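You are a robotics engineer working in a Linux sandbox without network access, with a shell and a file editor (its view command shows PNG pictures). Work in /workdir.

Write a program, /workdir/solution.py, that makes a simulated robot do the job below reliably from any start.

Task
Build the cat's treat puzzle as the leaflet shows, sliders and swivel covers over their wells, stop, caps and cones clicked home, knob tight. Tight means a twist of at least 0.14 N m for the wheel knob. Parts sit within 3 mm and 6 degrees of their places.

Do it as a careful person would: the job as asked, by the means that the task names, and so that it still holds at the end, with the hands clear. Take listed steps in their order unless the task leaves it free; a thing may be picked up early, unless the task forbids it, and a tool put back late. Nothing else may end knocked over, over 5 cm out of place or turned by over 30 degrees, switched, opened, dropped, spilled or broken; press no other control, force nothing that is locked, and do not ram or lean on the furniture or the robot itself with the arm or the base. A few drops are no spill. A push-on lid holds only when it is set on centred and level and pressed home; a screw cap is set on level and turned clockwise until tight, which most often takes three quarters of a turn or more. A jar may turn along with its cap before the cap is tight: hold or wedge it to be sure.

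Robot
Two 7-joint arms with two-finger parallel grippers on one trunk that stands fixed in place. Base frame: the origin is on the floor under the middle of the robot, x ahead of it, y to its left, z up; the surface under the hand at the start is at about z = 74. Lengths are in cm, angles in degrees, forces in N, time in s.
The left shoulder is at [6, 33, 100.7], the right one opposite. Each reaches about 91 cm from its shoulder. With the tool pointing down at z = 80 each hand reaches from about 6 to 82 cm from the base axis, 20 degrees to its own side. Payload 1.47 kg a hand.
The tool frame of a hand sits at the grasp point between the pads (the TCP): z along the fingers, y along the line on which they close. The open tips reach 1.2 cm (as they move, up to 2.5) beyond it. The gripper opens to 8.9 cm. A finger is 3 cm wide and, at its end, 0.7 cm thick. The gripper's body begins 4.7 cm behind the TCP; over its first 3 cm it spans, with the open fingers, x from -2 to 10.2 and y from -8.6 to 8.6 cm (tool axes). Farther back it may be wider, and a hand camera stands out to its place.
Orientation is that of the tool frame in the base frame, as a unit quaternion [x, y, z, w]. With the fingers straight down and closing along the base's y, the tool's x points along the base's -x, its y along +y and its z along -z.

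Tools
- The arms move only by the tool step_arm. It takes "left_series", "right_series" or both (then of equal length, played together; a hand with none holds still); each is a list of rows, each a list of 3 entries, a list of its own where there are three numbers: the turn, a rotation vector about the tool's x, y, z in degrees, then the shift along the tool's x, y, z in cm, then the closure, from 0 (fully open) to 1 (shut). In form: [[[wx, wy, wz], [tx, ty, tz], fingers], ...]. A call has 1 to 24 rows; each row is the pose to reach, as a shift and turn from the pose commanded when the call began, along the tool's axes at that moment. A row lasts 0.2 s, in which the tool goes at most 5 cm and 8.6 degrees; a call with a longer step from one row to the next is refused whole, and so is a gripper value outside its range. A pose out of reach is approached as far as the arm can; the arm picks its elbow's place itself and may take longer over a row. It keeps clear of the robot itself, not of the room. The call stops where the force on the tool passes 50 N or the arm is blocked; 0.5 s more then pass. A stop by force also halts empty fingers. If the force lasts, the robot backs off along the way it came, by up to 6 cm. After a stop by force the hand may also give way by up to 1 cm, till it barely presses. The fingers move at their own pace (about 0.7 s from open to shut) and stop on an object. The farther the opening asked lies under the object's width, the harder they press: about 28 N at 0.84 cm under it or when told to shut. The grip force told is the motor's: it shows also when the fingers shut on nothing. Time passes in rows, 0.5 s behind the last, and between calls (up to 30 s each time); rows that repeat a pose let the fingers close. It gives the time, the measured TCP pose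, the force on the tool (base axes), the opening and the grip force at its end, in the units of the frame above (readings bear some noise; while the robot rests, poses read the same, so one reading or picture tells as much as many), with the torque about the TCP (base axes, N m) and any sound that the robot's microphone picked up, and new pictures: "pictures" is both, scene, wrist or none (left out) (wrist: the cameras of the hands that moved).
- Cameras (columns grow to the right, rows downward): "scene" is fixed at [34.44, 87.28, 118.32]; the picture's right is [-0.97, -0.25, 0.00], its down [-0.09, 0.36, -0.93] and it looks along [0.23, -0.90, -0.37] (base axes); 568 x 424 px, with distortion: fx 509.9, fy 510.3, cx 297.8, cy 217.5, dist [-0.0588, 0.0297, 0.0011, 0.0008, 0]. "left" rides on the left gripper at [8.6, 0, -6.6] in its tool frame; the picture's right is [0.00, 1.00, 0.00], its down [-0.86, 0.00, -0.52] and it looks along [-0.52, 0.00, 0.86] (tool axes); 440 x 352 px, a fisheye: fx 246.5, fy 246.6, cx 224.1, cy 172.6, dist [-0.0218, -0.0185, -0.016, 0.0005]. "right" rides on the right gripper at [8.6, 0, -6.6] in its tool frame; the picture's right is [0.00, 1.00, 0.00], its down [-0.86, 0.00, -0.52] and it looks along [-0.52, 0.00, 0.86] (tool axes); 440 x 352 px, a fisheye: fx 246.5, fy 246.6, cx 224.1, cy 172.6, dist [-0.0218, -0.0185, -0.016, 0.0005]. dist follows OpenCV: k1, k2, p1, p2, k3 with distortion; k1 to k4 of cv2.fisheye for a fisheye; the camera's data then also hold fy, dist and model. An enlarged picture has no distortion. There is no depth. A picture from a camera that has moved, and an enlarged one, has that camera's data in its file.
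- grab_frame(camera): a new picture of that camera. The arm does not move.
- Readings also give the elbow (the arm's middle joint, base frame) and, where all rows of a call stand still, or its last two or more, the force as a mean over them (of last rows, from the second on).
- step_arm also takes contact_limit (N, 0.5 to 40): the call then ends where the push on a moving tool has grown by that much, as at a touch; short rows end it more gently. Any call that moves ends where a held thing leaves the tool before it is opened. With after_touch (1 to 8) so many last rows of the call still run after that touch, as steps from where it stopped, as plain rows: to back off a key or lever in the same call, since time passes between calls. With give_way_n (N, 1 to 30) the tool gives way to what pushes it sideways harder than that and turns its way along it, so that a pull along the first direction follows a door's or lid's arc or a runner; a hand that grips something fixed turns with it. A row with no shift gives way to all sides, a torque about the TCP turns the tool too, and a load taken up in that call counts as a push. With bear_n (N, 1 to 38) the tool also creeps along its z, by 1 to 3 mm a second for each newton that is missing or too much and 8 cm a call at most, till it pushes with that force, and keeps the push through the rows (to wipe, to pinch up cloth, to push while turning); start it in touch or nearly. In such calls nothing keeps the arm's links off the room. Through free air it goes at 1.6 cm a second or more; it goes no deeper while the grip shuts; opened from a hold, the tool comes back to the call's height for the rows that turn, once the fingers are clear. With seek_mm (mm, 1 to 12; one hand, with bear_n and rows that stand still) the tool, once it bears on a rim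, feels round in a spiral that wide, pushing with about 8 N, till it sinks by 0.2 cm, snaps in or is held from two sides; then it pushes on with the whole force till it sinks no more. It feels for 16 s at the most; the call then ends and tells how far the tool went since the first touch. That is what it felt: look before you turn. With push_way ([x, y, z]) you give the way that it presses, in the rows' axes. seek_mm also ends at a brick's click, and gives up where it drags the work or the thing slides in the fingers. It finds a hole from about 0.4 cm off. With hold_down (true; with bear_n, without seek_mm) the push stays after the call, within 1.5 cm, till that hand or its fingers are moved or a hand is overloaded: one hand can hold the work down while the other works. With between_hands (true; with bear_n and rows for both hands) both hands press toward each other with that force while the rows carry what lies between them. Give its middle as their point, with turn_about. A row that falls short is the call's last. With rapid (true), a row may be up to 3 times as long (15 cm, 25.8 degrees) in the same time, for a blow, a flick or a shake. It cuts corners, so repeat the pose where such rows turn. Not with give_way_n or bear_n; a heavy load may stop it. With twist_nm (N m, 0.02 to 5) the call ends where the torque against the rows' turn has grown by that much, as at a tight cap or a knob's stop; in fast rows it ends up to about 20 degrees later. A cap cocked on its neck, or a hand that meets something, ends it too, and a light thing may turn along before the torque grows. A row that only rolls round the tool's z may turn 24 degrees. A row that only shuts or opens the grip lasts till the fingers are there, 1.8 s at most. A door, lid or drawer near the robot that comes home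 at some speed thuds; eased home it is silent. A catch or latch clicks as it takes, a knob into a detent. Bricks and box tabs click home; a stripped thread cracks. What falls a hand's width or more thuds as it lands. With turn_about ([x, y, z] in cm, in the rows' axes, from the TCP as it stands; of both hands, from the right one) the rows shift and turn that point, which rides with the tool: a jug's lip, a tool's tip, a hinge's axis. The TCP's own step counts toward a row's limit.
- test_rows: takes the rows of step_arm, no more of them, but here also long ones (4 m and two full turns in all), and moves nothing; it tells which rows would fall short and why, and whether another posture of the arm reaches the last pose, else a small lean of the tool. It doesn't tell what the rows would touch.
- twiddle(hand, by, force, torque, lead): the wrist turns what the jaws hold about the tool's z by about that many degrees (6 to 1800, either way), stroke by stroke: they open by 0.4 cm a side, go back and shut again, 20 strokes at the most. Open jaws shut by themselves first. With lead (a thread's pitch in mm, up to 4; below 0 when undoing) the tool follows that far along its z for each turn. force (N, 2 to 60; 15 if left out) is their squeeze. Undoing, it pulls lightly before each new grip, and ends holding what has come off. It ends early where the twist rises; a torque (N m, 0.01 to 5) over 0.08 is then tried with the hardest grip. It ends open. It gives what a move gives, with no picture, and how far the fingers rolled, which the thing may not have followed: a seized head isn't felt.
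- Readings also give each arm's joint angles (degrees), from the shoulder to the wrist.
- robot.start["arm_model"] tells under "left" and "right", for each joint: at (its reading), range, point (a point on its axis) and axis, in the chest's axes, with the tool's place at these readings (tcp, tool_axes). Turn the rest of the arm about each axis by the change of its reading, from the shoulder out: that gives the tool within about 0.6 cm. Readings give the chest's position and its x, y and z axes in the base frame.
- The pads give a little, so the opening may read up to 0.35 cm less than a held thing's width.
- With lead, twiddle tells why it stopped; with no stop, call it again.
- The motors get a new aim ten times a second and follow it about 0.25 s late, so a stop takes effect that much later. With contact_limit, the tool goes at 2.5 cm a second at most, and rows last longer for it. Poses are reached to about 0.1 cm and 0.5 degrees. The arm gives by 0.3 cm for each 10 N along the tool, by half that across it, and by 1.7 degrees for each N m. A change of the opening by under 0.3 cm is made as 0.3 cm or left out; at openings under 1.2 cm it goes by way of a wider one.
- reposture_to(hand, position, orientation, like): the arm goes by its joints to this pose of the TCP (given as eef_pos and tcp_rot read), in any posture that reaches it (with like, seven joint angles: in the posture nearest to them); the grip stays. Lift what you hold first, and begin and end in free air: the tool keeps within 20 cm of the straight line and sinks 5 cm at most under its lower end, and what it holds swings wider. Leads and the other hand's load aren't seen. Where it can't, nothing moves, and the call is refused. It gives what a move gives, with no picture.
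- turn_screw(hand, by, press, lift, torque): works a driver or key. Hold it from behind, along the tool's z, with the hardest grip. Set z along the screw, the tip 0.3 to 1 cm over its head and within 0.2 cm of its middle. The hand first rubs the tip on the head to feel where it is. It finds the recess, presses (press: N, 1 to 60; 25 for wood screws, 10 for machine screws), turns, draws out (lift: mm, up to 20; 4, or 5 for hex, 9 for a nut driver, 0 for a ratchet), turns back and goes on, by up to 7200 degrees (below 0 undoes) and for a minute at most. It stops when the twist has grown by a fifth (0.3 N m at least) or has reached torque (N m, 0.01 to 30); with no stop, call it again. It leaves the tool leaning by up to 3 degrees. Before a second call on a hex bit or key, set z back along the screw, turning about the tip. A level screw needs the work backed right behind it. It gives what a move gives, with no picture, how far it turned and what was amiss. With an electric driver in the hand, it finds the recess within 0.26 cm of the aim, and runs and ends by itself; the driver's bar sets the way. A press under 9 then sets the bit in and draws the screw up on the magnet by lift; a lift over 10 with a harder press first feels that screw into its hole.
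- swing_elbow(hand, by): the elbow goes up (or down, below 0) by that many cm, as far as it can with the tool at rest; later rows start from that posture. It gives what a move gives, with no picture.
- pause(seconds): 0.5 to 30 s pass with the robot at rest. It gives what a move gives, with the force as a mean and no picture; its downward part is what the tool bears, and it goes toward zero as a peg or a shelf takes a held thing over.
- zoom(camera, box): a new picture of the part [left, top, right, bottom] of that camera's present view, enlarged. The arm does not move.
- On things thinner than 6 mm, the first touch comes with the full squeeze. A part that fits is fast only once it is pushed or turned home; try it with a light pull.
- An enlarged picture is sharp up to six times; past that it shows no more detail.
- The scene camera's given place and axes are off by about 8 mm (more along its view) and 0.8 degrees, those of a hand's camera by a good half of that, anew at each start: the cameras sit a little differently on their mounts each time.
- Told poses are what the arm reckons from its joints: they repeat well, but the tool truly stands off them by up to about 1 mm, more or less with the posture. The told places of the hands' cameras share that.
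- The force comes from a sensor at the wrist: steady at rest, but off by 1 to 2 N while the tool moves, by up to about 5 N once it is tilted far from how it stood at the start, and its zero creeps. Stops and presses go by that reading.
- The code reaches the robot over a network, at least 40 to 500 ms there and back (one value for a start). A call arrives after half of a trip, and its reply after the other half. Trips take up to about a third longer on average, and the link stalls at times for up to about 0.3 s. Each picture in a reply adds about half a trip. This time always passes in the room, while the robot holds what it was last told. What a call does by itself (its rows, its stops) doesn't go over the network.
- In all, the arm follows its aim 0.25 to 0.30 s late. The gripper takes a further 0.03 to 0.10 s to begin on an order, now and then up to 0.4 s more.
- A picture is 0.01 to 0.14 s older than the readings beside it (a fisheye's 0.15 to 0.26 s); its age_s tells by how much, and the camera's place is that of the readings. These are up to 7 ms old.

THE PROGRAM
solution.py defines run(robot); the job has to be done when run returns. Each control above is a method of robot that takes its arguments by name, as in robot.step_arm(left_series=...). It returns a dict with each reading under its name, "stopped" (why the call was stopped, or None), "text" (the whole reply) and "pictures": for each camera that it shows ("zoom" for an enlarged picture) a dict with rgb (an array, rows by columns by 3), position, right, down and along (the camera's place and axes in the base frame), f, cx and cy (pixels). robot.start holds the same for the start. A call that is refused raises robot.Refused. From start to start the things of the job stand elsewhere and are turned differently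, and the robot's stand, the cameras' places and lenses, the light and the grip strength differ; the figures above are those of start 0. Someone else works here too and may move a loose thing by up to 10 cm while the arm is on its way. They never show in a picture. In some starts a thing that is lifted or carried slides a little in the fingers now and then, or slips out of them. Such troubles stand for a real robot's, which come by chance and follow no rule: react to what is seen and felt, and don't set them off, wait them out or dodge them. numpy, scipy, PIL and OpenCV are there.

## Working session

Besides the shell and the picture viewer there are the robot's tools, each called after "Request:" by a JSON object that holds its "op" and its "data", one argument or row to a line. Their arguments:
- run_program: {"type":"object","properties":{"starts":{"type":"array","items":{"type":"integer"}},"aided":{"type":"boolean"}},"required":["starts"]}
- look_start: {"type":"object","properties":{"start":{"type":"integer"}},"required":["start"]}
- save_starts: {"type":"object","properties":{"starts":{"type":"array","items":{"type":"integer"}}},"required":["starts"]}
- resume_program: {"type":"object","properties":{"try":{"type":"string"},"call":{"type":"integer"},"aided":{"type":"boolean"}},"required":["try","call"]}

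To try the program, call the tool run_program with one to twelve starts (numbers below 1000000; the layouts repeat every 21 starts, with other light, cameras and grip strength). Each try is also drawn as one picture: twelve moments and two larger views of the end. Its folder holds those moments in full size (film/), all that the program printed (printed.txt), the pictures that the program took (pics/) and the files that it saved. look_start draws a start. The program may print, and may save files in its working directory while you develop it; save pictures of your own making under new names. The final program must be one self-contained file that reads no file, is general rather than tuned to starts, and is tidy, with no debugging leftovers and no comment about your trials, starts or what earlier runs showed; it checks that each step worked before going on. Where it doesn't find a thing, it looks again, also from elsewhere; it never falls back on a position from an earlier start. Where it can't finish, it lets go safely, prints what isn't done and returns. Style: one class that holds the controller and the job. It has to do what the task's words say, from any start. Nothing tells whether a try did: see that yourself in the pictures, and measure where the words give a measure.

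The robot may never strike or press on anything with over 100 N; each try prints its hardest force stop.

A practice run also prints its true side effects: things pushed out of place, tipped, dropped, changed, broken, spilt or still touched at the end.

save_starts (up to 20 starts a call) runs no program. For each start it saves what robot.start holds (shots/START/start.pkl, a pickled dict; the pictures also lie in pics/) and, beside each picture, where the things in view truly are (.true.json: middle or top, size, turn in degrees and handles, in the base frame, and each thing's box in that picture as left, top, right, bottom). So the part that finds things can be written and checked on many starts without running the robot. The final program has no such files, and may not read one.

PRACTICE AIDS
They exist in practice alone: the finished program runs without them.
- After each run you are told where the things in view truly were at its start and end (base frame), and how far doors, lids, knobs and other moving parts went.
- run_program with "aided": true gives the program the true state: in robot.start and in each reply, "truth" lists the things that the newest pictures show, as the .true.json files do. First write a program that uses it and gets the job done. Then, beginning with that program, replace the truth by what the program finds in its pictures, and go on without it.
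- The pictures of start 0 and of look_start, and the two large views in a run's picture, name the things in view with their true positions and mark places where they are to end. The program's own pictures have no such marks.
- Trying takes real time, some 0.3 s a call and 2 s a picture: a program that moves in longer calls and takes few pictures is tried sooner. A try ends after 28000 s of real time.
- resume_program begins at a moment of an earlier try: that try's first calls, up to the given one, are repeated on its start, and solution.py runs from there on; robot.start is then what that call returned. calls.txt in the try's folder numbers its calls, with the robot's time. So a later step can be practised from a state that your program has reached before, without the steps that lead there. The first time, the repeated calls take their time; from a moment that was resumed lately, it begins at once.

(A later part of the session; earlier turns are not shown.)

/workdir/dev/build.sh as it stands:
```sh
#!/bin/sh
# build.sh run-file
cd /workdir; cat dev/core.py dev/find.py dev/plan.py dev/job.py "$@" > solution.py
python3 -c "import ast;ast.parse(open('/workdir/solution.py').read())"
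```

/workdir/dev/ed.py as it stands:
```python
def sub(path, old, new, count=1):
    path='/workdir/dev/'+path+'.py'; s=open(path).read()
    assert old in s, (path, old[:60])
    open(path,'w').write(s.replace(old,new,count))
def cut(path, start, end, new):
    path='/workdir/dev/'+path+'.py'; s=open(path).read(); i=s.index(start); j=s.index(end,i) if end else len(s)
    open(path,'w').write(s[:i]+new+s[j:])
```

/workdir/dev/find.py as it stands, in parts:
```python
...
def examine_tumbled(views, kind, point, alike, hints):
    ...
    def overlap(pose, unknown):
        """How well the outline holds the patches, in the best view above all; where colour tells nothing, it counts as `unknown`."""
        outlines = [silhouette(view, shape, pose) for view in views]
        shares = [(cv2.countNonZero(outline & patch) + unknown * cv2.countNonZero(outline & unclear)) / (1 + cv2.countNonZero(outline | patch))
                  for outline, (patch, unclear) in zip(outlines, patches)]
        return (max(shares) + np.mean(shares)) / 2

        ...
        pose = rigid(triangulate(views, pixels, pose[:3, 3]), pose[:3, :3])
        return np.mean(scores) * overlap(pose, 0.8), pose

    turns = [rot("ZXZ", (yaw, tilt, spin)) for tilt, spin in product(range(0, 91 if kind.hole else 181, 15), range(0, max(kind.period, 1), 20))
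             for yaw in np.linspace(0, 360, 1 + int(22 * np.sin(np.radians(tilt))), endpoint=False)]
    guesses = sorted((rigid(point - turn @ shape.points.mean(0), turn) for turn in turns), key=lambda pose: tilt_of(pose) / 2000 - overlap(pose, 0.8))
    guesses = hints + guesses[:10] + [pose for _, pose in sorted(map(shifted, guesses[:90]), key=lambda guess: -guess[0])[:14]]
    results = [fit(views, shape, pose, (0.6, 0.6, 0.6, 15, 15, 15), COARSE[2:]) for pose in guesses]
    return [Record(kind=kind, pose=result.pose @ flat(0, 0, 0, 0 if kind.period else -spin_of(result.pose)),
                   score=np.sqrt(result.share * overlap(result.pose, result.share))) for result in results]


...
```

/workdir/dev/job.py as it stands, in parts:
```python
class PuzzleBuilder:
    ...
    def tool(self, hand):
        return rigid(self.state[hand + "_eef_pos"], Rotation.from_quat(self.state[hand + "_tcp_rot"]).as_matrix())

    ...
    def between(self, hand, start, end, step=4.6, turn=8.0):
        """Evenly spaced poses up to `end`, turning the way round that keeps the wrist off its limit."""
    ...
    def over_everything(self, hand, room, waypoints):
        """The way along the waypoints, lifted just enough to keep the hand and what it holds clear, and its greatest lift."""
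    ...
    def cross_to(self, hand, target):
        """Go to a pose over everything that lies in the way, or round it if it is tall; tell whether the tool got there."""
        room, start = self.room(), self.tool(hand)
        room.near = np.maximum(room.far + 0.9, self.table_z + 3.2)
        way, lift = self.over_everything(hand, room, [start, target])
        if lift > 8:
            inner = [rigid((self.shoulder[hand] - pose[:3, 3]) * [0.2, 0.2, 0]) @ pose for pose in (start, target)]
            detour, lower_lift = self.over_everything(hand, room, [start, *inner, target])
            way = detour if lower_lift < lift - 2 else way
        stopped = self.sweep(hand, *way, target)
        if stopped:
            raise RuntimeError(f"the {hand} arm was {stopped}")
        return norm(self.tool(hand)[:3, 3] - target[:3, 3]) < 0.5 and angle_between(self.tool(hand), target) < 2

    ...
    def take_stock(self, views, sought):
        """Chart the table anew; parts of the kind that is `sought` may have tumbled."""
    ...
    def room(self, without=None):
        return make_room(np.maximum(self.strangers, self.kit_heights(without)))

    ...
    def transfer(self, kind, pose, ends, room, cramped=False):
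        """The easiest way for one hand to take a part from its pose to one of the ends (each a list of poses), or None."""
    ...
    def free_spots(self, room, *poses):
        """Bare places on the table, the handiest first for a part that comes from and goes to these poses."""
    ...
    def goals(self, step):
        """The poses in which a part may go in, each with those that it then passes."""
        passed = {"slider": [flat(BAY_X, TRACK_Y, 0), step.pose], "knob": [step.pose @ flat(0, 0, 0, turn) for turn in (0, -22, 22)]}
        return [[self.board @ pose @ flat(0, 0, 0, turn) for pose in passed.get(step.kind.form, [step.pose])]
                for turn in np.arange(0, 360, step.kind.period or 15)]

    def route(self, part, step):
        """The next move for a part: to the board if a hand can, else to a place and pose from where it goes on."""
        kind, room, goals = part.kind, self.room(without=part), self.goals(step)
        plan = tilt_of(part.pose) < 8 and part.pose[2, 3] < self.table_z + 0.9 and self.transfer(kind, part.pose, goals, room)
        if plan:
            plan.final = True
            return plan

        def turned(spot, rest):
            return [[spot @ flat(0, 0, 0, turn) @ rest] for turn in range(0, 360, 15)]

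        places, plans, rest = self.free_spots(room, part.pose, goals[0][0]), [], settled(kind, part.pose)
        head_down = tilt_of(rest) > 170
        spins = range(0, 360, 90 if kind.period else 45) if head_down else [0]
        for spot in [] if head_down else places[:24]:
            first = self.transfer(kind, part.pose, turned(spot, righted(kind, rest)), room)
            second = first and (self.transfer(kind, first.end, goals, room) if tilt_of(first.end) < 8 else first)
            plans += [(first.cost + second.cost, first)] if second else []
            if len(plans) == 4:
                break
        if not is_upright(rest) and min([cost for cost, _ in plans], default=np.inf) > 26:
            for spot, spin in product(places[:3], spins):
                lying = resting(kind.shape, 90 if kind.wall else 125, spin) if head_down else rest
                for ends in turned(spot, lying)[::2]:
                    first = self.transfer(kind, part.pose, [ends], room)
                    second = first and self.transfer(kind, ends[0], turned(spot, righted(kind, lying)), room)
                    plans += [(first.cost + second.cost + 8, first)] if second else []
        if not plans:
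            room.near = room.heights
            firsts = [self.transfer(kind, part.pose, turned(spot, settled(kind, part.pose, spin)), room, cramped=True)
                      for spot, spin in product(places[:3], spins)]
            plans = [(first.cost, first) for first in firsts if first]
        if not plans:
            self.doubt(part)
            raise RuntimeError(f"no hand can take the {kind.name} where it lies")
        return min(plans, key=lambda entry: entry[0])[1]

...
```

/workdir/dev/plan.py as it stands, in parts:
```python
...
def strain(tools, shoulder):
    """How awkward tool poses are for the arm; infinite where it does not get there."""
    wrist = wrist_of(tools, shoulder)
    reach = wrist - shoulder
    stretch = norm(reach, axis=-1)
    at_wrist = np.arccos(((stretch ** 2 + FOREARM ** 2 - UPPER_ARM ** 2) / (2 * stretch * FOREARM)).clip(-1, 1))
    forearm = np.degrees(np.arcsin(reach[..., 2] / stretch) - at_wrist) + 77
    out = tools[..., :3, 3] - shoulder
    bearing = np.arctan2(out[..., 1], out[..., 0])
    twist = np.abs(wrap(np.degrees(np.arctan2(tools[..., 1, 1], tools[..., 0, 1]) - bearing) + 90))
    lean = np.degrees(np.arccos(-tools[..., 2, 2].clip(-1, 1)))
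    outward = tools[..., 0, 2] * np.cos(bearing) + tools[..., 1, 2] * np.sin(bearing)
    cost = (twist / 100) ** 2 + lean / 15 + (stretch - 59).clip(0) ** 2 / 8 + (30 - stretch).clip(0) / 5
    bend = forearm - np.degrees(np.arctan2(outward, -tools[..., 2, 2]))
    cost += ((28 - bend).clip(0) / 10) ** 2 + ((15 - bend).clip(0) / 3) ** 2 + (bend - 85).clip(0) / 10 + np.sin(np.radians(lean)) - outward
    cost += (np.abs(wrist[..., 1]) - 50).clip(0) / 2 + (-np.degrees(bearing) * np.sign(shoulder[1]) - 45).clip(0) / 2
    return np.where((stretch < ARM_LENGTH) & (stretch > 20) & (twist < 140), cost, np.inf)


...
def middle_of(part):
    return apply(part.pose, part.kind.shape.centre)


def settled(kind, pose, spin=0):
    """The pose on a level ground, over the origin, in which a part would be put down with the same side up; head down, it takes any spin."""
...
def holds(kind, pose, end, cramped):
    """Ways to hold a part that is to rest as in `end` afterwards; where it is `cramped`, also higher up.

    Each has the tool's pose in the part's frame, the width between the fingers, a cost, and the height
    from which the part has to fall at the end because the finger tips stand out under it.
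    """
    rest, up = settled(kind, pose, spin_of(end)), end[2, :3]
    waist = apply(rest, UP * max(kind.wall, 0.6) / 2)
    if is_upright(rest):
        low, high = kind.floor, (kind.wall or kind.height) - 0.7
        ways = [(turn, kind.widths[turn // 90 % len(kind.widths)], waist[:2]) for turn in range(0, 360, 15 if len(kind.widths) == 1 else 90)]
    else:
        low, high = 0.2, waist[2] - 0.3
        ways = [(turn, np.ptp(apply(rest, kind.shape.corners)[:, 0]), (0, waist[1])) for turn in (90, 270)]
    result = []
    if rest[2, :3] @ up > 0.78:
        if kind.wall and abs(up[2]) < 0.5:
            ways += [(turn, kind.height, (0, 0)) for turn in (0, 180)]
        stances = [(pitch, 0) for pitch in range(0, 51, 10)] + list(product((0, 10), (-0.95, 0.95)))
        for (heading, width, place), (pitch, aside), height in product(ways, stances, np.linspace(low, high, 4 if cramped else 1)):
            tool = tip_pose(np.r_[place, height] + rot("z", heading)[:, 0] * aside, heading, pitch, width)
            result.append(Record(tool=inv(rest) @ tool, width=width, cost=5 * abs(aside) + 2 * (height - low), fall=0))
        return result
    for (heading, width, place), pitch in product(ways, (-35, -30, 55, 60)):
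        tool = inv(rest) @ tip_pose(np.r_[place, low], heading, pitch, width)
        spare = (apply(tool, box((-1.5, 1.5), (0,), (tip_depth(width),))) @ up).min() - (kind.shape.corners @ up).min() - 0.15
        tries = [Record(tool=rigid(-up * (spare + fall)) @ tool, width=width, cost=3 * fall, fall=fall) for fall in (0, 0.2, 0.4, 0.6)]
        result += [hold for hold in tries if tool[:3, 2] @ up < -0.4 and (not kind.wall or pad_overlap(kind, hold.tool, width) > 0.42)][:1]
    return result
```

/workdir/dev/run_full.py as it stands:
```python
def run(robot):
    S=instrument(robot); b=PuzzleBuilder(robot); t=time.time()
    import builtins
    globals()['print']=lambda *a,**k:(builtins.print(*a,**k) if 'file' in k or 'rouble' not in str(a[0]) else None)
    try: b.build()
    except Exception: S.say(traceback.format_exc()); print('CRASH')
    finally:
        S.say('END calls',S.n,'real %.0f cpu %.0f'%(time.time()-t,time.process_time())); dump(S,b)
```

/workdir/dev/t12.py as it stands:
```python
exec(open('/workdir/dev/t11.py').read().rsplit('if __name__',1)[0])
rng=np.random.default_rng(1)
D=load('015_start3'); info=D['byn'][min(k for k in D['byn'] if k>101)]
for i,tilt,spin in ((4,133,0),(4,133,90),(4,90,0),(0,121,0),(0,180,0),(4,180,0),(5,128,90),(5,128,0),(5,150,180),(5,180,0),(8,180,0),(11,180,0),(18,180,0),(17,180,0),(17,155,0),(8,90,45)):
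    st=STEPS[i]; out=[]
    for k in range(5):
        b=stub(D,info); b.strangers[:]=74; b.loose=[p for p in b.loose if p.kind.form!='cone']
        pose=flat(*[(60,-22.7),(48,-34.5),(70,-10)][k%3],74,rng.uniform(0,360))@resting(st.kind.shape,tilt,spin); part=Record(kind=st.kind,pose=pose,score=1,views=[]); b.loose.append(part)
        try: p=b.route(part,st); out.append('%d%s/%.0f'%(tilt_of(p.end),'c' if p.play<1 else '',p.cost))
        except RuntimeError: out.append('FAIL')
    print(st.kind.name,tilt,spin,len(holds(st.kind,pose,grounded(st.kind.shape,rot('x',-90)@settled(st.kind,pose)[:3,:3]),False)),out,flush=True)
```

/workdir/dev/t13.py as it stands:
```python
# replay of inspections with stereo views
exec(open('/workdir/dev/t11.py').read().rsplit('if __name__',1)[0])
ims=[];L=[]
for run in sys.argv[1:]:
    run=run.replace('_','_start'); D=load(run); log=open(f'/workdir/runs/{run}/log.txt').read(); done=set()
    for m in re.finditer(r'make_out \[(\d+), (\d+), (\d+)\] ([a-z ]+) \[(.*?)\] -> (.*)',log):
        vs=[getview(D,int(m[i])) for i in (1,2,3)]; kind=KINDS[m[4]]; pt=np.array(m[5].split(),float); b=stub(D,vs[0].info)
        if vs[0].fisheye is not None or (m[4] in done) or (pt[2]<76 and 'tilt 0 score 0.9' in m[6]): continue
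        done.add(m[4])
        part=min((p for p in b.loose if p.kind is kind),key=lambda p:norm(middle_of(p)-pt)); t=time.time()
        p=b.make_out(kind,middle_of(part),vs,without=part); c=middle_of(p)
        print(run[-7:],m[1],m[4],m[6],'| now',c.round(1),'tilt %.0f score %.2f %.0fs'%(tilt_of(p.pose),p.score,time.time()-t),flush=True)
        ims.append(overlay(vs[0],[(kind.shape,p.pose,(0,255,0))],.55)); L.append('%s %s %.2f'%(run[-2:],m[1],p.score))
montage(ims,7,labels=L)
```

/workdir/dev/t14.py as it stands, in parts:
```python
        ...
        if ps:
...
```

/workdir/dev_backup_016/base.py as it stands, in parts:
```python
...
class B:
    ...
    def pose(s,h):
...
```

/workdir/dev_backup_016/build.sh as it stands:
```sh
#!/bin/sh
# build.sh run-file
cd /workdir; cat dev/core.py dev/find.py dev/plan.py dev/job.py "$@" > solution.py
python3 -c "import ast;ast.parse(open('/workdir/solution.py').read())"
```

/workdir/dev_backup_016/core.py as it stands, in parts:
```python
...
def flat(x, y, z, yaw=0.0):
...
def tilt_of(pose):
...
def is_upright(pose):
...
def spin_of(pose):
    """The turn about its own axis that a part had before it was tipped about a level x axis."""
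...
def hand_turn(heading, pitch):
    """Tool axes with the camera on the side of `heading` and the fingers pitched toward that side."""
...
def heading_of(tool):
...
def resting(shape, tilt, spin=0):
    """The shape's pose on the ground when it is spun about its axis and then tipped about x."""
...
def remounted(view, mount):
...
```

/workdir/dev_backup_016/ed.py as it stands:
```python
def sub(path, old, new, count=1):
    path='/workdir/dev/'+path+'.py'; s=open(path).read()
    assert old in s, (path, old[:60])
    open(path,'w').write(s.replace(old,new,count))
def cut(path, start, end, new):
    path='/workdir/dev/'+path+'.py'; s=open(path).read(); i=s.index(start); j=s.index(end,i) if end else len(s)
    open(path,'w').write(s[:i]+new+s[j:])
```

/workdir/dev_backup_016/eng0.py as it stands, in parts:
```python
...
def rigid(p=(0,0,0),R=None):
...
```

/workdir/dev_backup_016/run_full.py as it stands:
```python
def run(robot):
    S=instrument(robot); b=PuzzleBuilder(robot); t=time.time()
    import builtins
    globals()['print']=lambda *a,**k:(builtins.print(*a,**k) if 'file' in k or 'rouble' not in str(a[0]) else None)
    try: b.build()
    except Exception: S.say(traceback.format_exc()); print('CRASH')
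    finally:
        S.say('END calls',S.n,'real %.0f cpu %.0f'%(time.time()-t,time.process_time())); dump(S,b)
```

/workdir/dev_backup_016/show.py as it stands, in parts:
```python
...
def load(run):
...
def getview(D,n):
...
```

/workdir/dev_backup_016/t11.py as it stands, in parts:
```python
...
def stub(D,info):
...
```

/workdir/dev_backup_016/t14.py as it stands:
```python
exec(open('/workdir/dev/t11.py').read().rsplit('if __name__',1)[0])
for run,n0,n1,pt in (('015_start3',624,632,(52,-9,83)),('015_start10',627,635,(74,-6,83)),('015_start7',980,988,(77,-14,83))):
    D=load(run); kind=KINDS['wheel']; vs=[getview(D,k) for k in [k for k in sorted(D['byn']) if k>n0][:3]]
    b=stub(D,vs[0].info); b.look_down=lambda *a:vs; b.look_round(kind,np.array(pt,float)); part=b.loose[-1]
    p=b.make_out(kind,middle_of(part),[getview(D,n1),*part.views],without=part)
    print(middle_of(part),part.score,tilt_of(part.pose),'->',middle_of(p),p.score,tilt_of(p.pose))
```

```bash
cd /workdir; grep -n -B4 -A3 'does not get there' runs/016_start7/log.txt | cut -c1-170 | head -24; python3 - <<'E'
import pickle,numpy as np,glob
from types import SimpleNamespace
for f in sorted(glob.glob('/workdir/runs/01[26]_*/dbg.pkl')):
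    D=pickle.load(open(f,'rb'))
    if 'arm' not in D: continue
    r=[]
    for n,name,h,t,j,e,p in D['arm']:
        s=1 if h=='left' else -1
        b=-s*np.degrees(np.arctan2(p[1]-33*s,p[0]-6))
        r.append((b,n,j[5],j[4],p[2]))
    r=np.array(r); print(f[14:25],[(lo,int(((r[:,0]>lo)&(r[:,0]<=lo+5)).sum()),int(((r[:,0]>lo)&(r[:,0]<=lo+5)&(r[:,2]<5)).sum())) for lo in range(35,70,5)])
E
```

```text
171-#299 reposture_to REFUSED it found no way there; nothing moved
172-#300 reposture_to REFUSED it found no way there; nothing moved
173- parked left [10 78 -11 21 -140 -69 110]
174- #302 l step  [68.58 15.56 89.68] F [-2.1 -0.9 0.1] Tz 0.10 gap 1.96  left hand out of reach, approached as far as the arm can: row 3 (row 3: the arm is stretched; sh
175:!! travel #302 RuntimeError('the left arm does not get there')
176- >> recover #302
177- #303 r paus seconds=1 [36.00 -40.01 108.07] F [-0.2 0.5 0.4] Tz 0.00 gap 7.00  
178- >> put_aside #303
--
200- parked left [55 85 -99 86 -92 -73 175]
201-  elbow #328 swing left [24 12 111] [61 71 -102 111 -110 -74 175]
202- #329 l step  [52.18 34.19 89.40] F [-1.3 0.5 -1.1] Tz -0.07 gap 1.96  left hand out of reach, approached as far as the arm can: row 1 (row 1: joint 6, 7 at its end (
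203-  elbow #330 swing left [27 12 100] [54 95 -115 110 -92 -95 175]
204:!! travel #330 RuntimeError('the left arm does not get there')
205- >> recover #330
206- #331 r paus seconds=1 [36.01 -40.01 108.07] F [-0.2 0.8 0.0] Tz -0.01 gap 7.00  
207- >> put_aside #331
016_start10 [(35, 12, 0), (40, 12, 0), (45, 18, 0), (50, 0, 0), (55, 0, 0), (60, 0, 0), (65, 0, 0)]
016_start3/ [(35, 30, 0), (40, 18, 0), (45, 31, 1), (50, 42, 0), (55, 0, 0), (60, 0, 0), (65, 0, 0)]
016_start5/ [(35, 51, 0), (40, 32, 0), (45, 26, 0), (50, 19, 0), (55, 24, 0), (60, 1, 0), (65, 0, 0)]
016_start7/ [(35, 29, 0), (40, 12, 0), (45, 22, 0), (50, 7, 0), (55, 16, 0), (60, 4, 0), (65, 0, 0)]
```

```bash
cd /workdir; sed -n 150,168p runs/016_start7/log.txt | cut -c1-200; python3 - <<'E'
import pickle,numpy as np
D=pickle.load(open('/workdir/runs/016_start7/dbg.pkl','rb'))
for n,name,h,t,j,e,p in D['arm']:
    if 262<n<290 and h=='left': print(n,name[:6],np.round(j).astype(int),np.round(e).astype(int),np.round(p).astype(int),round(-np.degrees(np.arctan2(p[1]-33,p[0]-6))))
E
```

```text
 look_round #265 cap [81 6 81]
   make_out [269, 271] cap [78 10 75] -> [78.5 10.0 75.1] tilt 90 score 0.91
   make_out [271, 267] cap [78 10 75] -> [78.5 10.1 75.1] tilt 85 score 0.63
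 found cap[78.5 10.0 75.1]0.91/90
  hole cap 1.02 False
 inspect #275 left [46.12 18.86 74.85] moved [-0.02 -0.17 -0.01] score 0.96 tilt 0
 #281 l step contact=6 [46.26 19.47 77.31] F [-0.3 -1.2 1.3] Tz 0.00 gap 3.36  
 picked left final pitch 30 cost 8.0 gap 1.96 [-13 41 16 100 -156 -50 58]
 #285 l step  [67.11 11.58 81.33] F [-1.9 -1.6 0.7] Tz 0.16 gap 1.96  left hand out of reach, approached as far as the arm can: row 1 (row 1: the arm is stretched; short by 1.2 cm and 2.0 degrees)
 #286 l step  [66.92 11.62 86.15] F [-2.0 -1.5 0.9] Tz 0.16 gap 1.96  left hand out of reach, approached as far as the arm can: row 2 (row 2: the arm is stretched; short by 1.0 cm and 0.0 degrees)
  elbow #288 swing left [10 30 130] [96 9 -117 102 -172 -82 157]
#289 reposture_to REFUSED it found no way there; nothing moved
#290 reposture_to REFUSED it found no way there; nothing moved
#291 reposture_to REFUSED it found no way there; nothing moved
#292 reposture_to REFUSED it found no way there; nothing moved
#293 reposture_to REFUSED it found no way there; nothing moved
#294 reposture_to REFUSED it found no way there; nothing moved
#295 reposture_to REFUSED it found no way there; nothing moved
#296 reposture_to REFUSED it found no way there; nothing moved
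263 step_a [19 56  1 67 -7 27  9] [ 32  24 113] [81  6 83] 20
265 step_a [19 53  2 66 -7 31  9] [ 31  24 114] [81  6 87] 20
266 step_a [ 38  36  -7  81 -10  48  41] [ 23  20 121] [66 -2 92] 30
268 step_a [20 25  2 99 -2 36  1] [ 22  27 125] [67  9 92] 22
270 step_a [  0  24  12 100  10  41 -43] [ 23  32 125] [68 18 92] 13
272 step_a [ 30   9 -12 129 -27  22  52] [ 15  29 129] [58 17 88] 17
273 step_a [ 45  10 -12 129 -37  47 116] [ 14  27 129] [49 16 84] 22
274 step_a [ 47  14 -11 126 -30  57 133] [ 15  25 128] [45 15 83] 24
276 step_a [ 44   4 -13 143 -54  34 114] [ 12  29 130] [45 16 83] 23
277 step_a [ 36   1 -20 149 -85   6  96] [ 11  31 130] [46 17 82] 22
278 step_a [ -37   17   46  132 -154  -13  119] [ 18  37 128] [46 18 82] 21
279 step_a [ -29   32   34  114 -158  -36   80] [ 24  40 123] [46 19 81] 19
280 step_a [ -17   40   23  100 -161  -52   64] [ 28  38 120] [46 19 81] 19
281 step_a [ -13   44   17  100 -156  -49   57] [ 30  37 118] [46 19 77] 19
282 step_a [ -13   43   17  100 -156  -49   57] [ 30  37 119] [46 19 77] 19
283 step_a [ -13   41   16  100 -156  -50   58] [ 29  37 119] [46 19 79] 19
284 step_a [   8   66   -3   45 -145  -60  100] [ 35  29 108] [66 12 81] 19
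285 step_a [  10   78  -11   21 -140  -69  110] [ 35  29 102] [67 12 81] 19
286 step_a [  19   75  -54   30 -100  -79  102] [ 35  28 105] [67 12 86] 19
287 step_a [  71   28 -112  104 -154  -87  135] [ 15  23 128] [ 36  40 108] -13
288 swing_ [  96    9 -117  102 -172  -82  157] [ 10  30 130] [ 36  40 108] -13
```

```bash
cd /workdir; python3 - <<'E'
exec(open('/workdir/dev/ed.py').read())
sub('plan','np.sign(shoulder[1]) - 45)','np.sign(shoulder[1]) - 55)')
sub('plan','''        tries = [Record(tool=rigid(-up * (spare + fall))''','''        spare = spare if kind.wall else min(spare, 0)
        tries = [Record(tool=rigid(-up * (spare + fall))''')
sub('job','resting(kind.shape, 90 if kind.wall else 125, spin)','resting(kind.shape, 125 if kind.period else 90, spin)')
sub('job','''        plan = tilt_of(part.pose) < 8 and part.pose[2, 3] < self.table_z + 0.9 and self.transfer(kind, part.pose, goals, room)
        if plan:
            plan.final = True
            return plan
''','''        direct = tilt_of(part.pose) < 8 and part.pose[2, 3] < self.table_z + 0.9 and self.transfer(kind, part.pose, goals, room)
        if direct:
            direct.final = True
            if direct.cost < 12:
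                return direct
''')
sub('job','''        places, plans, rest = self.free_spots(room, part.pose, goals[0][0]), [], settled(kind, part.pose)
        head_down''','''        places, rest = self.free_spots(room, part.pose, goals[0][0]), settled(kind, part.pose)
        plans, head_down = [(direct.cost - 10, direct)] if direct else [], tilt_of(rest) > 170
        head_down''')
sub('job','''        head_down = tilt_of(rest) > 170
''','')
sub('job','''        way, lift = self.over_everything(hand, room, [start, target])
''','''        worst = max(self.between(hand, start, target), key=lambda pose: strain(pose, shoulder))
        plumb = rigid(worst[:3, 3], hand_turn(heading_of(worst), 0))  # turning with leaning fingers can flip the wrist over
        via = [plumb] * int(strain(worst, shoulder) > 4 + max(strain(pose, shoulder) for pose in (start, plumb, target)))
        way, lift = self.over_everything(hand, room, [start, *via, target])
''')
sub('job','''        room, start = self.room(), self.tool(hand)
        room.near = np.maximum(room.far''','''        room, start, shoulder = self.room(), self.tool(hand), self.shoulder[hand]
        room.near = np.maximum(room.far''')
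sub('job','inner = [rigid((self.shoulder[hand] - pose[:3, 3])','inner = [rigid((shoulder - pose[:3, 3])')
E
(python3 dev/t14.py 012_start0 012_start6 012_start2 012_start10 016_start3 016_start5 016_start7 > v/o1.txt 2>&1 &)
time python3 dev/t12.py; cat v/o1.txt
```

```text
stop 133 0 4 ['133/2', '133/2', '133/1', '133/3', '42/11']
stop 133 90 4 ['133/0', '133/2', '133/0', '133/1', '42/11']
stop 90 0 4 ['0/13', '0/14', '89/1', '0/13', '0/11']
red slider 121 0 4 ['121/1', '121/1', '121/1', '31/11', '121/1']
red slider 180 0 4 ['125/7', '125/7', '125/8', '125/7', '125/8']
stop 180 0 4 ['125/8', '125/7', '125/6', '125/7', '125/8']
cover 128 90 4 ['128/2', '128/1', '128/3', '128/2', '128/2']
cover 128 0 4 ['128/2', '37/11', '37/13', '128/1', '37/11']
cover 150 180 4 ['150/0', '150/1', '150/1', '150/1', '150/1']
cover 180 0 4 ['125/9', '125/8', '125/8', '125/7', '125/7']
cap 180 0 4 ['89/11', '89/11', '89/241', '89/11', '89/11']
hat 180 0 4 ['89/10', '89/10', '89/13', '89/11', '89/10']
knob 180 0 4 ['89/10', '89/11', '89/9', '89/11', '89/10']
wheel 180 0 4 ['89/11', '89/10', '89/106', '89/10', '89/10']
wheel 155 0 4 ['65/10', '65/10', '155/2', '155/0', '155/6']
cap 90 45 4 ['0/11', '89/0', '0/15', '89/1', '89/0']
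_start0 slL1 slL1 slL1 slR3 stR1 coL3 coL2 coL2 caL5 caL0 caL0 haL0 haR0 coR1 >R10 >R0 coR10 >R0 coR1 >R10 >R0 coR11 >L0 whR0 knR0
_start6 slL1 slL2 slL1 slL1 stL1 coL11 >L0 coL1 coL4 caL2 caL2 caL2 haL2 haL0 coR11 >R1 coR8 >R10 >R0 coR0 >R10 >R0 coR15 >R0 whR2 knR2
_start2 slL3 slL3 slL4 slR0 stR0 coL3 coL2 coL0 caL0 caL0 caL5 haR2 haR2 coR0 >R11 >R0 coR11 >R0 coR1 >R11 >R1 coL12 >R3 whR2 knR3
start10 slL2 slL2 slL2 slL2 stR1 coL2 coL4 coL7 caL4 caL4 caL6 haR7 haR4 coR11 >R10 >L2 coR4 >R10 >R2 coL10 >R2 coR0 >R10 >R0 whR4 knR5
_start3 slR5 slL1 slL7 slR1 stR1 coL1 coL2 coL2 caL0 caL0 caL0 haR0 haR14 coR11 >R0 coR2 >L12 >R0 coR6 >L12 >R0 coR15 >R0 whR0 knR0
_start5 slL2 slL1 slL14 >L1 slL4 stR6 coL4 coL1 coL1 caL0 caL0 caL0 haL0 haL0 coL18 >R0 coR11 >R1 coR11 >L2 coR12 >L0 whR2 knR0
_start7 slR2 slR1 slL9 slR4 stR2 coL4 coL5 coL7 caL5 caL8 caL10 haL2 haR3 coL15 >R2 coL0 >R10 >R1 coR1 >R10 >R0 coL10 >R0 whR5 knR4
real	0m27.785s
user	0m27.491s
sys	0m0.184s
```

```bash
cd /workdir; python3 - <<'E'
exec(open('/workdir/dev/ed.py').read())
sub('job','''        if not plans:
            room.near = room.heights''','''        if not plans or not is_upright(rest) and min(cost for cost, _ in plans) > 50:
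            room.near = room.heights''')
sub('job','''            plans = [(first.cost, first) for first in firsts if first]''','''            plans += [(first.cost + 45, first) for first in firsts if first]''')
E
grep -h -A4 look_round runs/016_start7/log.txt | grep -E 'look_round|found' | head -8;  time python3 dev/t11.py 016_7:50,70 016_5:160,490,500 016_3:140
```

```text
 look_round #56 red slider [65 -14 80]
 found red[55.1 -5.4 75.5]0.76/141
 look_round #77 red slider [56 -6 77]
 found red[55.9 -5.8 77.3]0.81/1
 look_round #114 red slider [56 -6 75]
 found red[55.9 -5.8 77.3]0.81/1
 look_round #132 red slider [56 -6 77]
 found red[55.9 -5.8 77.3]0.81/1
_start7 56 red slider 2s FOUND ['[55.8 -5.8 75.4]0.92/179'] others []
_start7 77 red slider 4s FOUND ['[56.  -6.  75.4]0.96/173'] others []
_start5 165 cover 6s FOUND ['[61.6 11.1 78.2]0.80/18'] others []
_start5 501 wheel 12s FOUND ['[54.6  3.9 77.5]0.91/1'] others []
_start5 501 wheel 12s FOUND ['[54.6  3.9 77.5]0.91/1'] others []
_start3 151 cover 41s FOUND [] others []
real	1m18.232s
user	1m17.957s
sys	0m0.391s
```

View /workdir/v/a.png

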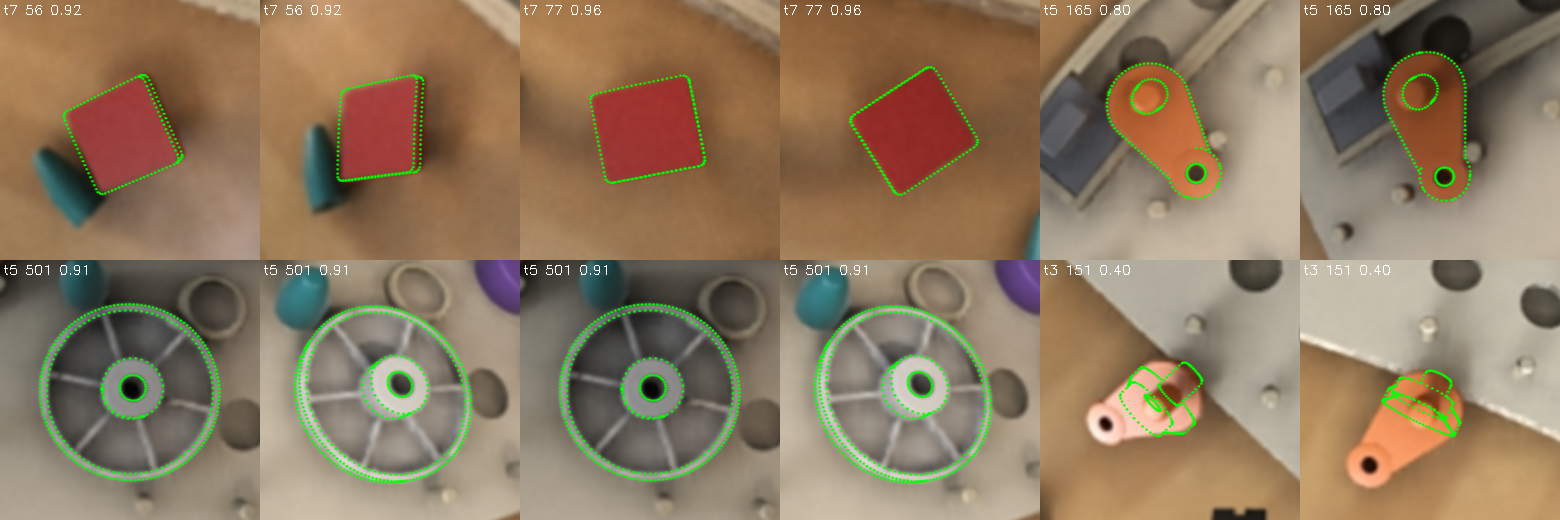

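```bash
cd /workdir; grep -n -E 'DROPPED|look_round|found|!!|surv|==' runs/016_start3/log.txt | cut -c1-150 | sed -n 1,30p
```

```text
3:== red slider #2 t=7
4: >> survey #2
15: DROPPED #49 red slider [ 60.6 -10.1  82.5] [12.4 -5.9  6.3]
16:!! travel #50 RuntimeError('the left arm was stopped: the held thing left the tool (test)')
19: look_round #52 red slider [61 -10 80]
23: found red[68.2 -6.6 75.3]0.88/0
45:== stop #95 t=189
49: DROPPED #102 stop [ 57.1 -12.1  82.6] [ 8.6 -7.5  6.4]
50:!! travel #103 RuntimeError('the right arm was stopped: the held thing left the tool (test)')
53: look_round #105 stop [57 -12 80]
59: found sto[60.7 -18.2 75.3]0.91/0
77:== cover #139 t=277
82: DROPPED #148 cover [37.4 -0.4 82.9] [-10.    6.    6.7]
83:!! travel #149 RuntimeError('the left arm was stopped: the held thing left the tool (test)')
86: look_round #151 cover [37 1 81]
87: found 
88: >> survey #157
105:== cap #197 t=421
110: DROPPED #204 cap [34.7  2.  82.6] [-12.2   8.5   6.3]
111:!! travel #205 RuntimeError('the left arm was stopped: the held thing left the tool (test)')
114: look_round #207 cap [35 2 81]
117: found cap[41.7 2.8 77.0]0.81/1
154:== hat #274 t=572
160: DROPPED #285 hat [ 34.9 -14.6  83.6] [-13.6  -7.9   7.4]
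161:!! travel #286 RuntimeError('the right arm was stopped: the held thing left the tool (test)')
164: look_round #287 hat [36 -16 81]
169: found hat[44.8 -19.3 75.4]0.95/0
185:== cone #317 t=655
201: DROPPED #356 cone [48.6 -7.3 81.7] [ 0.6 -1.9  5.5]
202:!! travel #357 RuntimeError('the right arm was stopped: the held thing left the tool (test)')
```

```bash
cd /workdir; cat > dev/t15.py <<'E'
# replay of the first stock-taking
exec(open('/workdir/dev/t11.py').read().rsplit('if __name__',1)[0])
for run in sys.argv[1:]:
    D=load(run); info=next(p for p in D['pics'] if len(p['loose'])>10); b=stub(D,info); old=b.loose; b.fitted=[]
    vs=[getview(D,n) for n in sorted(D['byn'])[:8]]
    for v in vs: v.table=next(p['wood'] for p in D['pics'][::-1] if p['hand']==v.info['hand'])
    vs=[remounted(v,D['mount'][v.info['hand']]) for v in vs]; t=time.time(); b.take_stock(vs,None)
    diff=[(p.kind.name,middle_of(p).round(0).tolist()) for p in b.loose if not any(q.kind is p.kind and norm(middle_of(p)-middle_of(q))<1 for q in old)]
    gone=[(p.kind.name,middle_of(p).round(0).tolist()) for p in old if not any(q.kind is p.kind and norm(middle_of(p)-middle_of(q))<1 for q in b.loose)]
    print(run,len(old),len(b.loose),'%.0fs'%(time.time()-t),'grey',['%.2f'%p.score for p in b.loose if p.kind.colour=='grey'],'new',diff,'gone',gone,flush=True)
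E
ls runs | tr '\n' ' '; (python3 dev/t15.py 012_start0 012_start6 012_start2 012_start10 016_start3 016_start5 016_start7 > v/o1.txt 2>&1 &); python3 dev/t13.py 016_5 016_7; sleep 20; cat v/o1.txt
```

```text
003_start0 004_start0 005_start0 006_start1 006_start4 006_start5 007_start27 007_start28 007_start36 008_start0 009_start0 009_start2 009_start3 010_start0 011_start0 011_start10 011_start2 011_start3 011_start6 011_start7 012_start0 012_start10 012_start2 012_start6 013_start6 014_start1 014_start3 014_start6 014_start7 015_start1 015_start10 015_start3 015_start7 016_start10 016_start3 016_start5 016_start7 _start5 61 red slider [64.8 18.2 78.1] tilt 19 score 0.81 | now [64.9 18.2 78.1] tilt 20 score 0.82 3s
_start5 173 cover [61.5 11.2 78.3] tilt 15 score 0.60 | now [61.6 11.2 78.3] tilt 14 score 0.74 5s
_start5 243 cap [50.5 1.8 77.3] tilt 89 score 0.71 | now [50.5  1.8 77.3] tilt 93 score 0.79 2s
_start5 333 hat [47.7 -13.8 76.4] tilt 28 score 0.90 | now [ 47.8 -13.7  76.4] tilt 28 score 0.95 2s
_start5 745 knob [48.0 11.4 77.2] tilt 5 score 0.83 | now [48.1 11.3 77.3] tilt 5 score 0.82 2s
_start7 67 red slider [55.3 -5.1 75.5] tilt 140 score 0.75 | now [55.9 -5.9 75.4] tilt 176 score 0.87 3s
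_start7 164 stop [67.0 -17.3 78.5] tilt 1 score 0.80 | now [ 67.  -17.3  78.5] tilt 1 score 0.84 3s
_start7 222 cover [76.4 8.6 77.4] tilt 3 score 0.83 | now [76.3  8.6 77.4] tilt 4 score 0.85 4s
_start7 396 hat [69.0 3.7 78.4] tilt 21 score 0.94 | now [69.1  3.6 78.4] tilt 19 score 0.93 2s
_start7 573 wheel [80.8 -23.8 76.7] tilt 20 score 0.74 | now [ 80.8 -23.4  75.7] tilt 160 score 0.83 3s
_start7 625 knob [72.6 -18.6 77.1] tilt 2 score 0.91 | now [ 72.7 -18.7  77.2] tilt 1 score 0.91 2s
012_start0 19 19 7s grey ['0.98', '0.88'] new [] gone []
012_start6 19 19 7s grey ['0.90', '0.88'] new [] gone []
012_start2 19 19 6s grey ['0.92', '0.84'] new [] gone []
012_start10 19 19 6s grey ['0.89', '0.82'] new [] gone []
016_start3 19 19 7s grey ['0.91', '0.88'] new [] gone []
016_start5 19 19 6s grey ['0.94', '0.86'] new [] gone []
016_start7 19 19 7s grey ['0.92', '0.90'] new [] gone []
```

View /workdir/v/a.png

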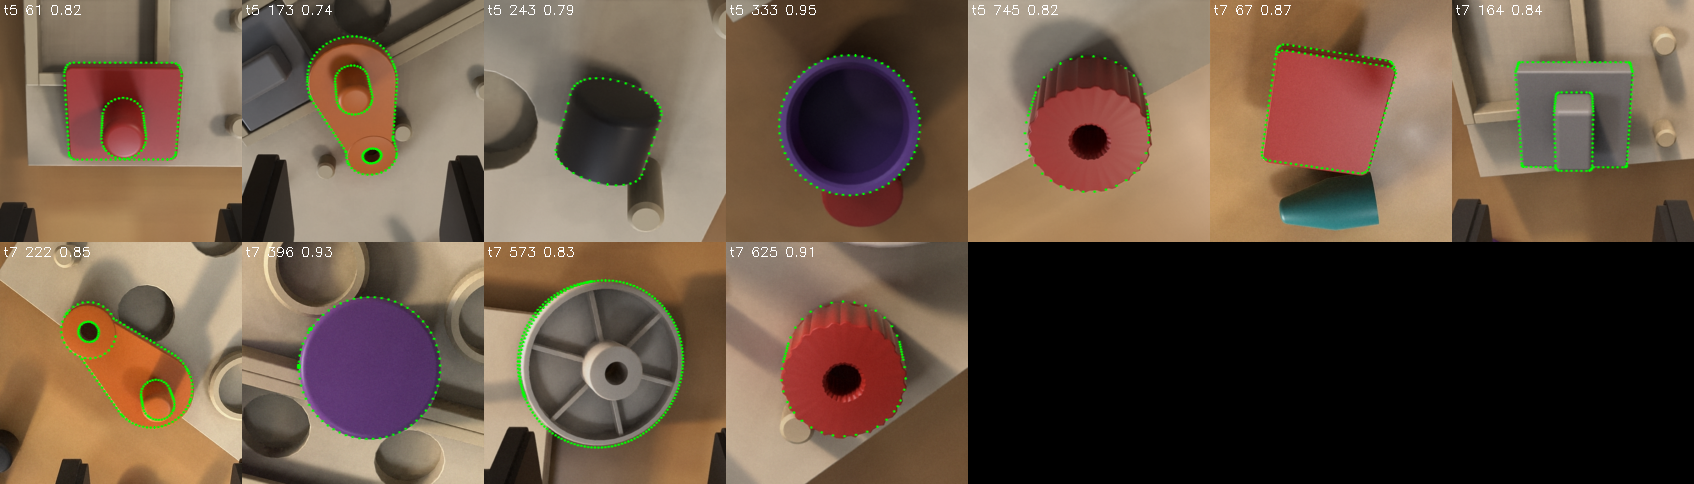

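```bash
cd /workdir; grep -n -A12 'look_round #56' runs/016_start7/log.txt | tail -16 | cut -c1-150
```

```text
32- >> recover #74
33-!! inspect #77 RuntimeError('the red slider is not where it was')
--
350: look_round #565 wheel [78 -15 83]
351-   make_out [567, 569] wheel [81 -24 75] -> [80.8 -23.8 76.7] tilt 20 score 0.83
352-   make_out [569, 571] wheel [81 -24 75] -> [80.8 -23.8 76.6] tilt 20 score 0.85
353- found whe[80.8 -23.8 76.6]0.85/20
354-   make_out [573, 569, 571] wheel [81 -24 77] -> [80.8 -23.8 76.7] tilt 20 score 0.74
355- inspect #573 right [80.82 -23.79 76.66] moved [-0.03 0.00 0.02] score 0.74 tilt 20
356- #575 r step contact=6 [80.41 -24.63 79.53] F [0.2 0.5 0.4] Tz -0.01 gap 4.00  
357- picked right relay[56 -20] pitch 10 cost 4.4 gap 2.60 [6 54 -2 67 14 41 28]
358- held #580 [-0.02 0.08 0.01][-0.3 0.6 0.7] sh 0.85/273 x1
359- #581 r step contact=5 [55.91 -19.67 79.25] F [0.0 0.6 -0.3] Tz -0.03 gap 2.60  
360- #582 r step contact=3 [55.98 -19.71 78.39] F [-0.5 0.3 0.7] Tz -0.01 gap 2.60 TOUCH 
361- inspect #588 right [56.21 -20.12 75.25] moved [0.14 -0.08 -0.10] score 0.96 tilt 0
362- #590 r step contact=6 [56.19 -20.46 78.28] F [-0.1 0.6 0.2] Tz 0.01 gap 4.00  
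```

```bash
cd /workdir; python3 - <<'E'
exec(open('/workdir/dev/ed.py').read())
sub('find','''    return [Record(kind=kind, pose=result.pose @ flat(0, 0, 0, 0 if kind.period else -spin_of(result.pose)),
                   score=np.sqrt(result.share * overlap(result.pose, result.share))) for result in results]
''','''    scores = np.array([np.sqrt(result.share * overlap(result.pose, result.share)) for result in results])
    found = np.array([result.share * result.seen + 1 for result in results])
    scores *= (found / found[scores > 0.8 * scores.max() - 1e-6].max()).clip(0, 1) ** 0.3  # a plain back side explains fewer edges
    return [Record(kind=kind, pose=result.pose @ flat(0, 0, 0, 0 if kind.period else -spin_of(result.pose)), score=score)
            for result, score in zip(results, scores)]
''')
E
(python3 dev/t13.py 016_3 016_10 015_1 015_3 015_7 015_10 > v/o1.txt 2>&1 &);  python3 dev/t13.py 016_5 016_7;  python3 dev/t11.py 016_7:50,70,560; cat v/o1.txt
```

```text
_start5 61 red slider [64.8 18.2 78.1] tilt 19 score 0.81 | now [64.9 18.2 78.1] tilt 20 score 0.82 3s
_start5 173 cover [61.5 11.2 78.3] tilt 15 score 0.60 | now [61.6 11.2 78.3] tilt 14 score 0.74 4s
_start5 243 cap [50.5 1.8 77.3] tilt 89 score 0.71 | now [50.5  1.8 77.3] tilt 93 score 0.79 2s
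_start5 333 hat [47.7 -13.8 76.4] tilt 28 score 0.90 | now [ 47.9 -13.8  76.5] tilt 29 score 0.94 2s
_start5 745 knob [48.0 11.4 77.2] tilt 5 score 0.83 | now [48.1 11.3 77.3] tilt 5 score 0.82 2s
_start7 67 red slider [55.3 -5.1 75.5] tilt 140 score 0.75 | now [55.9 -5.9 75.4] tilt 176 score 0.87 3s
_start7 164 stop [67.0 -17.3 78.5] tilt 1 score 0.80 | now [ 67.  -17.3  78.5] tilt 1 score 0.84 3s
_start7 222 cover [76.4 8.6 77.4] tilt 3 score 0.83 | now [76.3  8.6 77.4] tilt 4 score 0.85 4s
_start7 396 hat [69.0 3.7 78.4] tilt 21 score 0.94 | now [69.1  3.6 78.4] tilt 19 score 0.93 2s
_start7 573 wheel [80.8 -23.8 76.7] tilt 20 score 0.74 | now [ 80.8 -23.9  76.7] tilt 19 score 0.81 3s
_start7 625 knob [72.6 -18.6 77.1] tilt 2 score 0.91 | now [ 72.7 -18.7  77.2] tilt 1 score 0.91 2s
_start7 56 red slider 2s FOUND ['[55.8 -5.8 75.4]0.92/179'] others []
_start7 77 red slider 4s FOUND ['[56.  -6.  75.4]0.96/173'] others []
_start7 565 wheel 12s FOUND ['[ 80.9 -23.9  76.7]0.84/20'] others ['[72.2  3.4 82.4]0.40/59']
_start3 215 cap [41.7 2.8 77.2] tilt 2 score 0.81 | now [41.7  2.7 77.2] tilt 3 score 0.86 2s
_start3 300 hat [44.8 -19.4 75.4] tilt 0 score 0.89 | now [ 44.9 -19.4  75.4] tilt 0 score 0.88 0s
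_start3 368 cone [46.0 -7.8 77.3] tilt 105 score 0.86 | now [46.  -7.8 77.3] tilt 105 score 0.88 2s
_start3 445 wheel [50.3 -19.4 76.9] tilt 25 score 0.88 | now [ 50.3 -19.4  76.9] tilt 25 score 0.90 2s
_start3 498 knob [56.5 -13.9 78.7] tilt 90 score 0.86 | now [ 56.5 -14.   78.7] tilt 90 score 0.88 2s
start10 63 red slider [64.1 -4.0 78.3] tilt 14 score 0.77 | now [64.1 -4.  78.1] tilt 13 score 0.87 3s
start10 125 stop [63.7 -4.6 78.0] tilt 13 score 0.75 | now [63.7 -4.6 78. ] tilt 13 score 0.78 3s
start10 183 cover [69.4 13.8 78.3] tilt 6 score 0.64 | now [69.3 13.8 78.3] tilt 5 score 0.75 5s
start10 314 hat [74.8 -6.8 77.4] tilt 1 score 0.87 | now [74.8 -6.8 77.7] tilt 2 score 0.88 2s
start10 471 wheel [73.7 -14.5 76.5] tilt 19 score 0.86 | now [ 73.6 -14.4  76.5] tilt 19 score 0.79 3s
start10 523 knob [74.4 -4.2 78.2] tilt 63 score 0.81 | now [74.3 -4.1 78.3] tilt 60 score 0.92 2s
_start1 65 red slider [64.6 7.4 77.6] tilt 1 score 0.86 | now [64.6  7.5 77.6] tilt 1 score 0.88 3s
_start1 136 stop [60.6 -9.5 75.4] tilt 1 score 0.91 | now [60.6 -9.4 75.4] tilt 1 score 0.91 0s
_start1 368 cone [52.4 -2.9 77.7] tilt 82 score 0.86 | now [52.5 -2.9 77.7] tilt 81 score 0.82 2s
_start1 436 wheel [57.0 -10.0 75.3] tilt 0 score 0.88 | now [ 57.  -10.   75.4] tilt 0 score 0.88 0s
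_start1 476 knob [62.2 5.0 77.2] tilt 1 score 0.78 | now [62.3  5.  77.2] tilt 4 score 0.79 2s
_start3 109 stop [60.0 -22.6 75.4] tilt 133 score 0.92 | now [ 60.1 -22.7  75.4] tilt 133 score 0.95 4s
_start3 374 cap [44.7 -1.2 76.2] tilt 47 score 0.68 | now [44.5 -1.2 76.8] tilt 4 score 0.65 2s
_start3 632 wheel [49.9 -18.9 75.8] tilt 4 score 0.59 | now [ 49.9 -18.9  75.9] tilt 151 score 0.56 3s
_start3 855 knob [57.7 -12.6 77.0] tilt 3 score 0.84 | now [ 57.7 -12.6  77.2] tilt 2 score 0.83 2s
_start7 65 red slider [62.3 -10.7 78.6] tilt 2 score 0.80 | now [ 62.4 -10.7  78.7] tilt 1 score 0.90 3s
_start7 211 stop [90.3 -22.7 75.3] tilt 0 score 0.44 | now [ 89.9 -23.5  75.6] tilt 6 score 0.47 3s
```

```bash
cd /workdir; sh dev/build.sh dev/debug.py dev/run_full.py; cp solution.py dev/sol_017.py; python3 -m pyflakes solution.py 2>/dev/null | head
```

```text
(no output)
```

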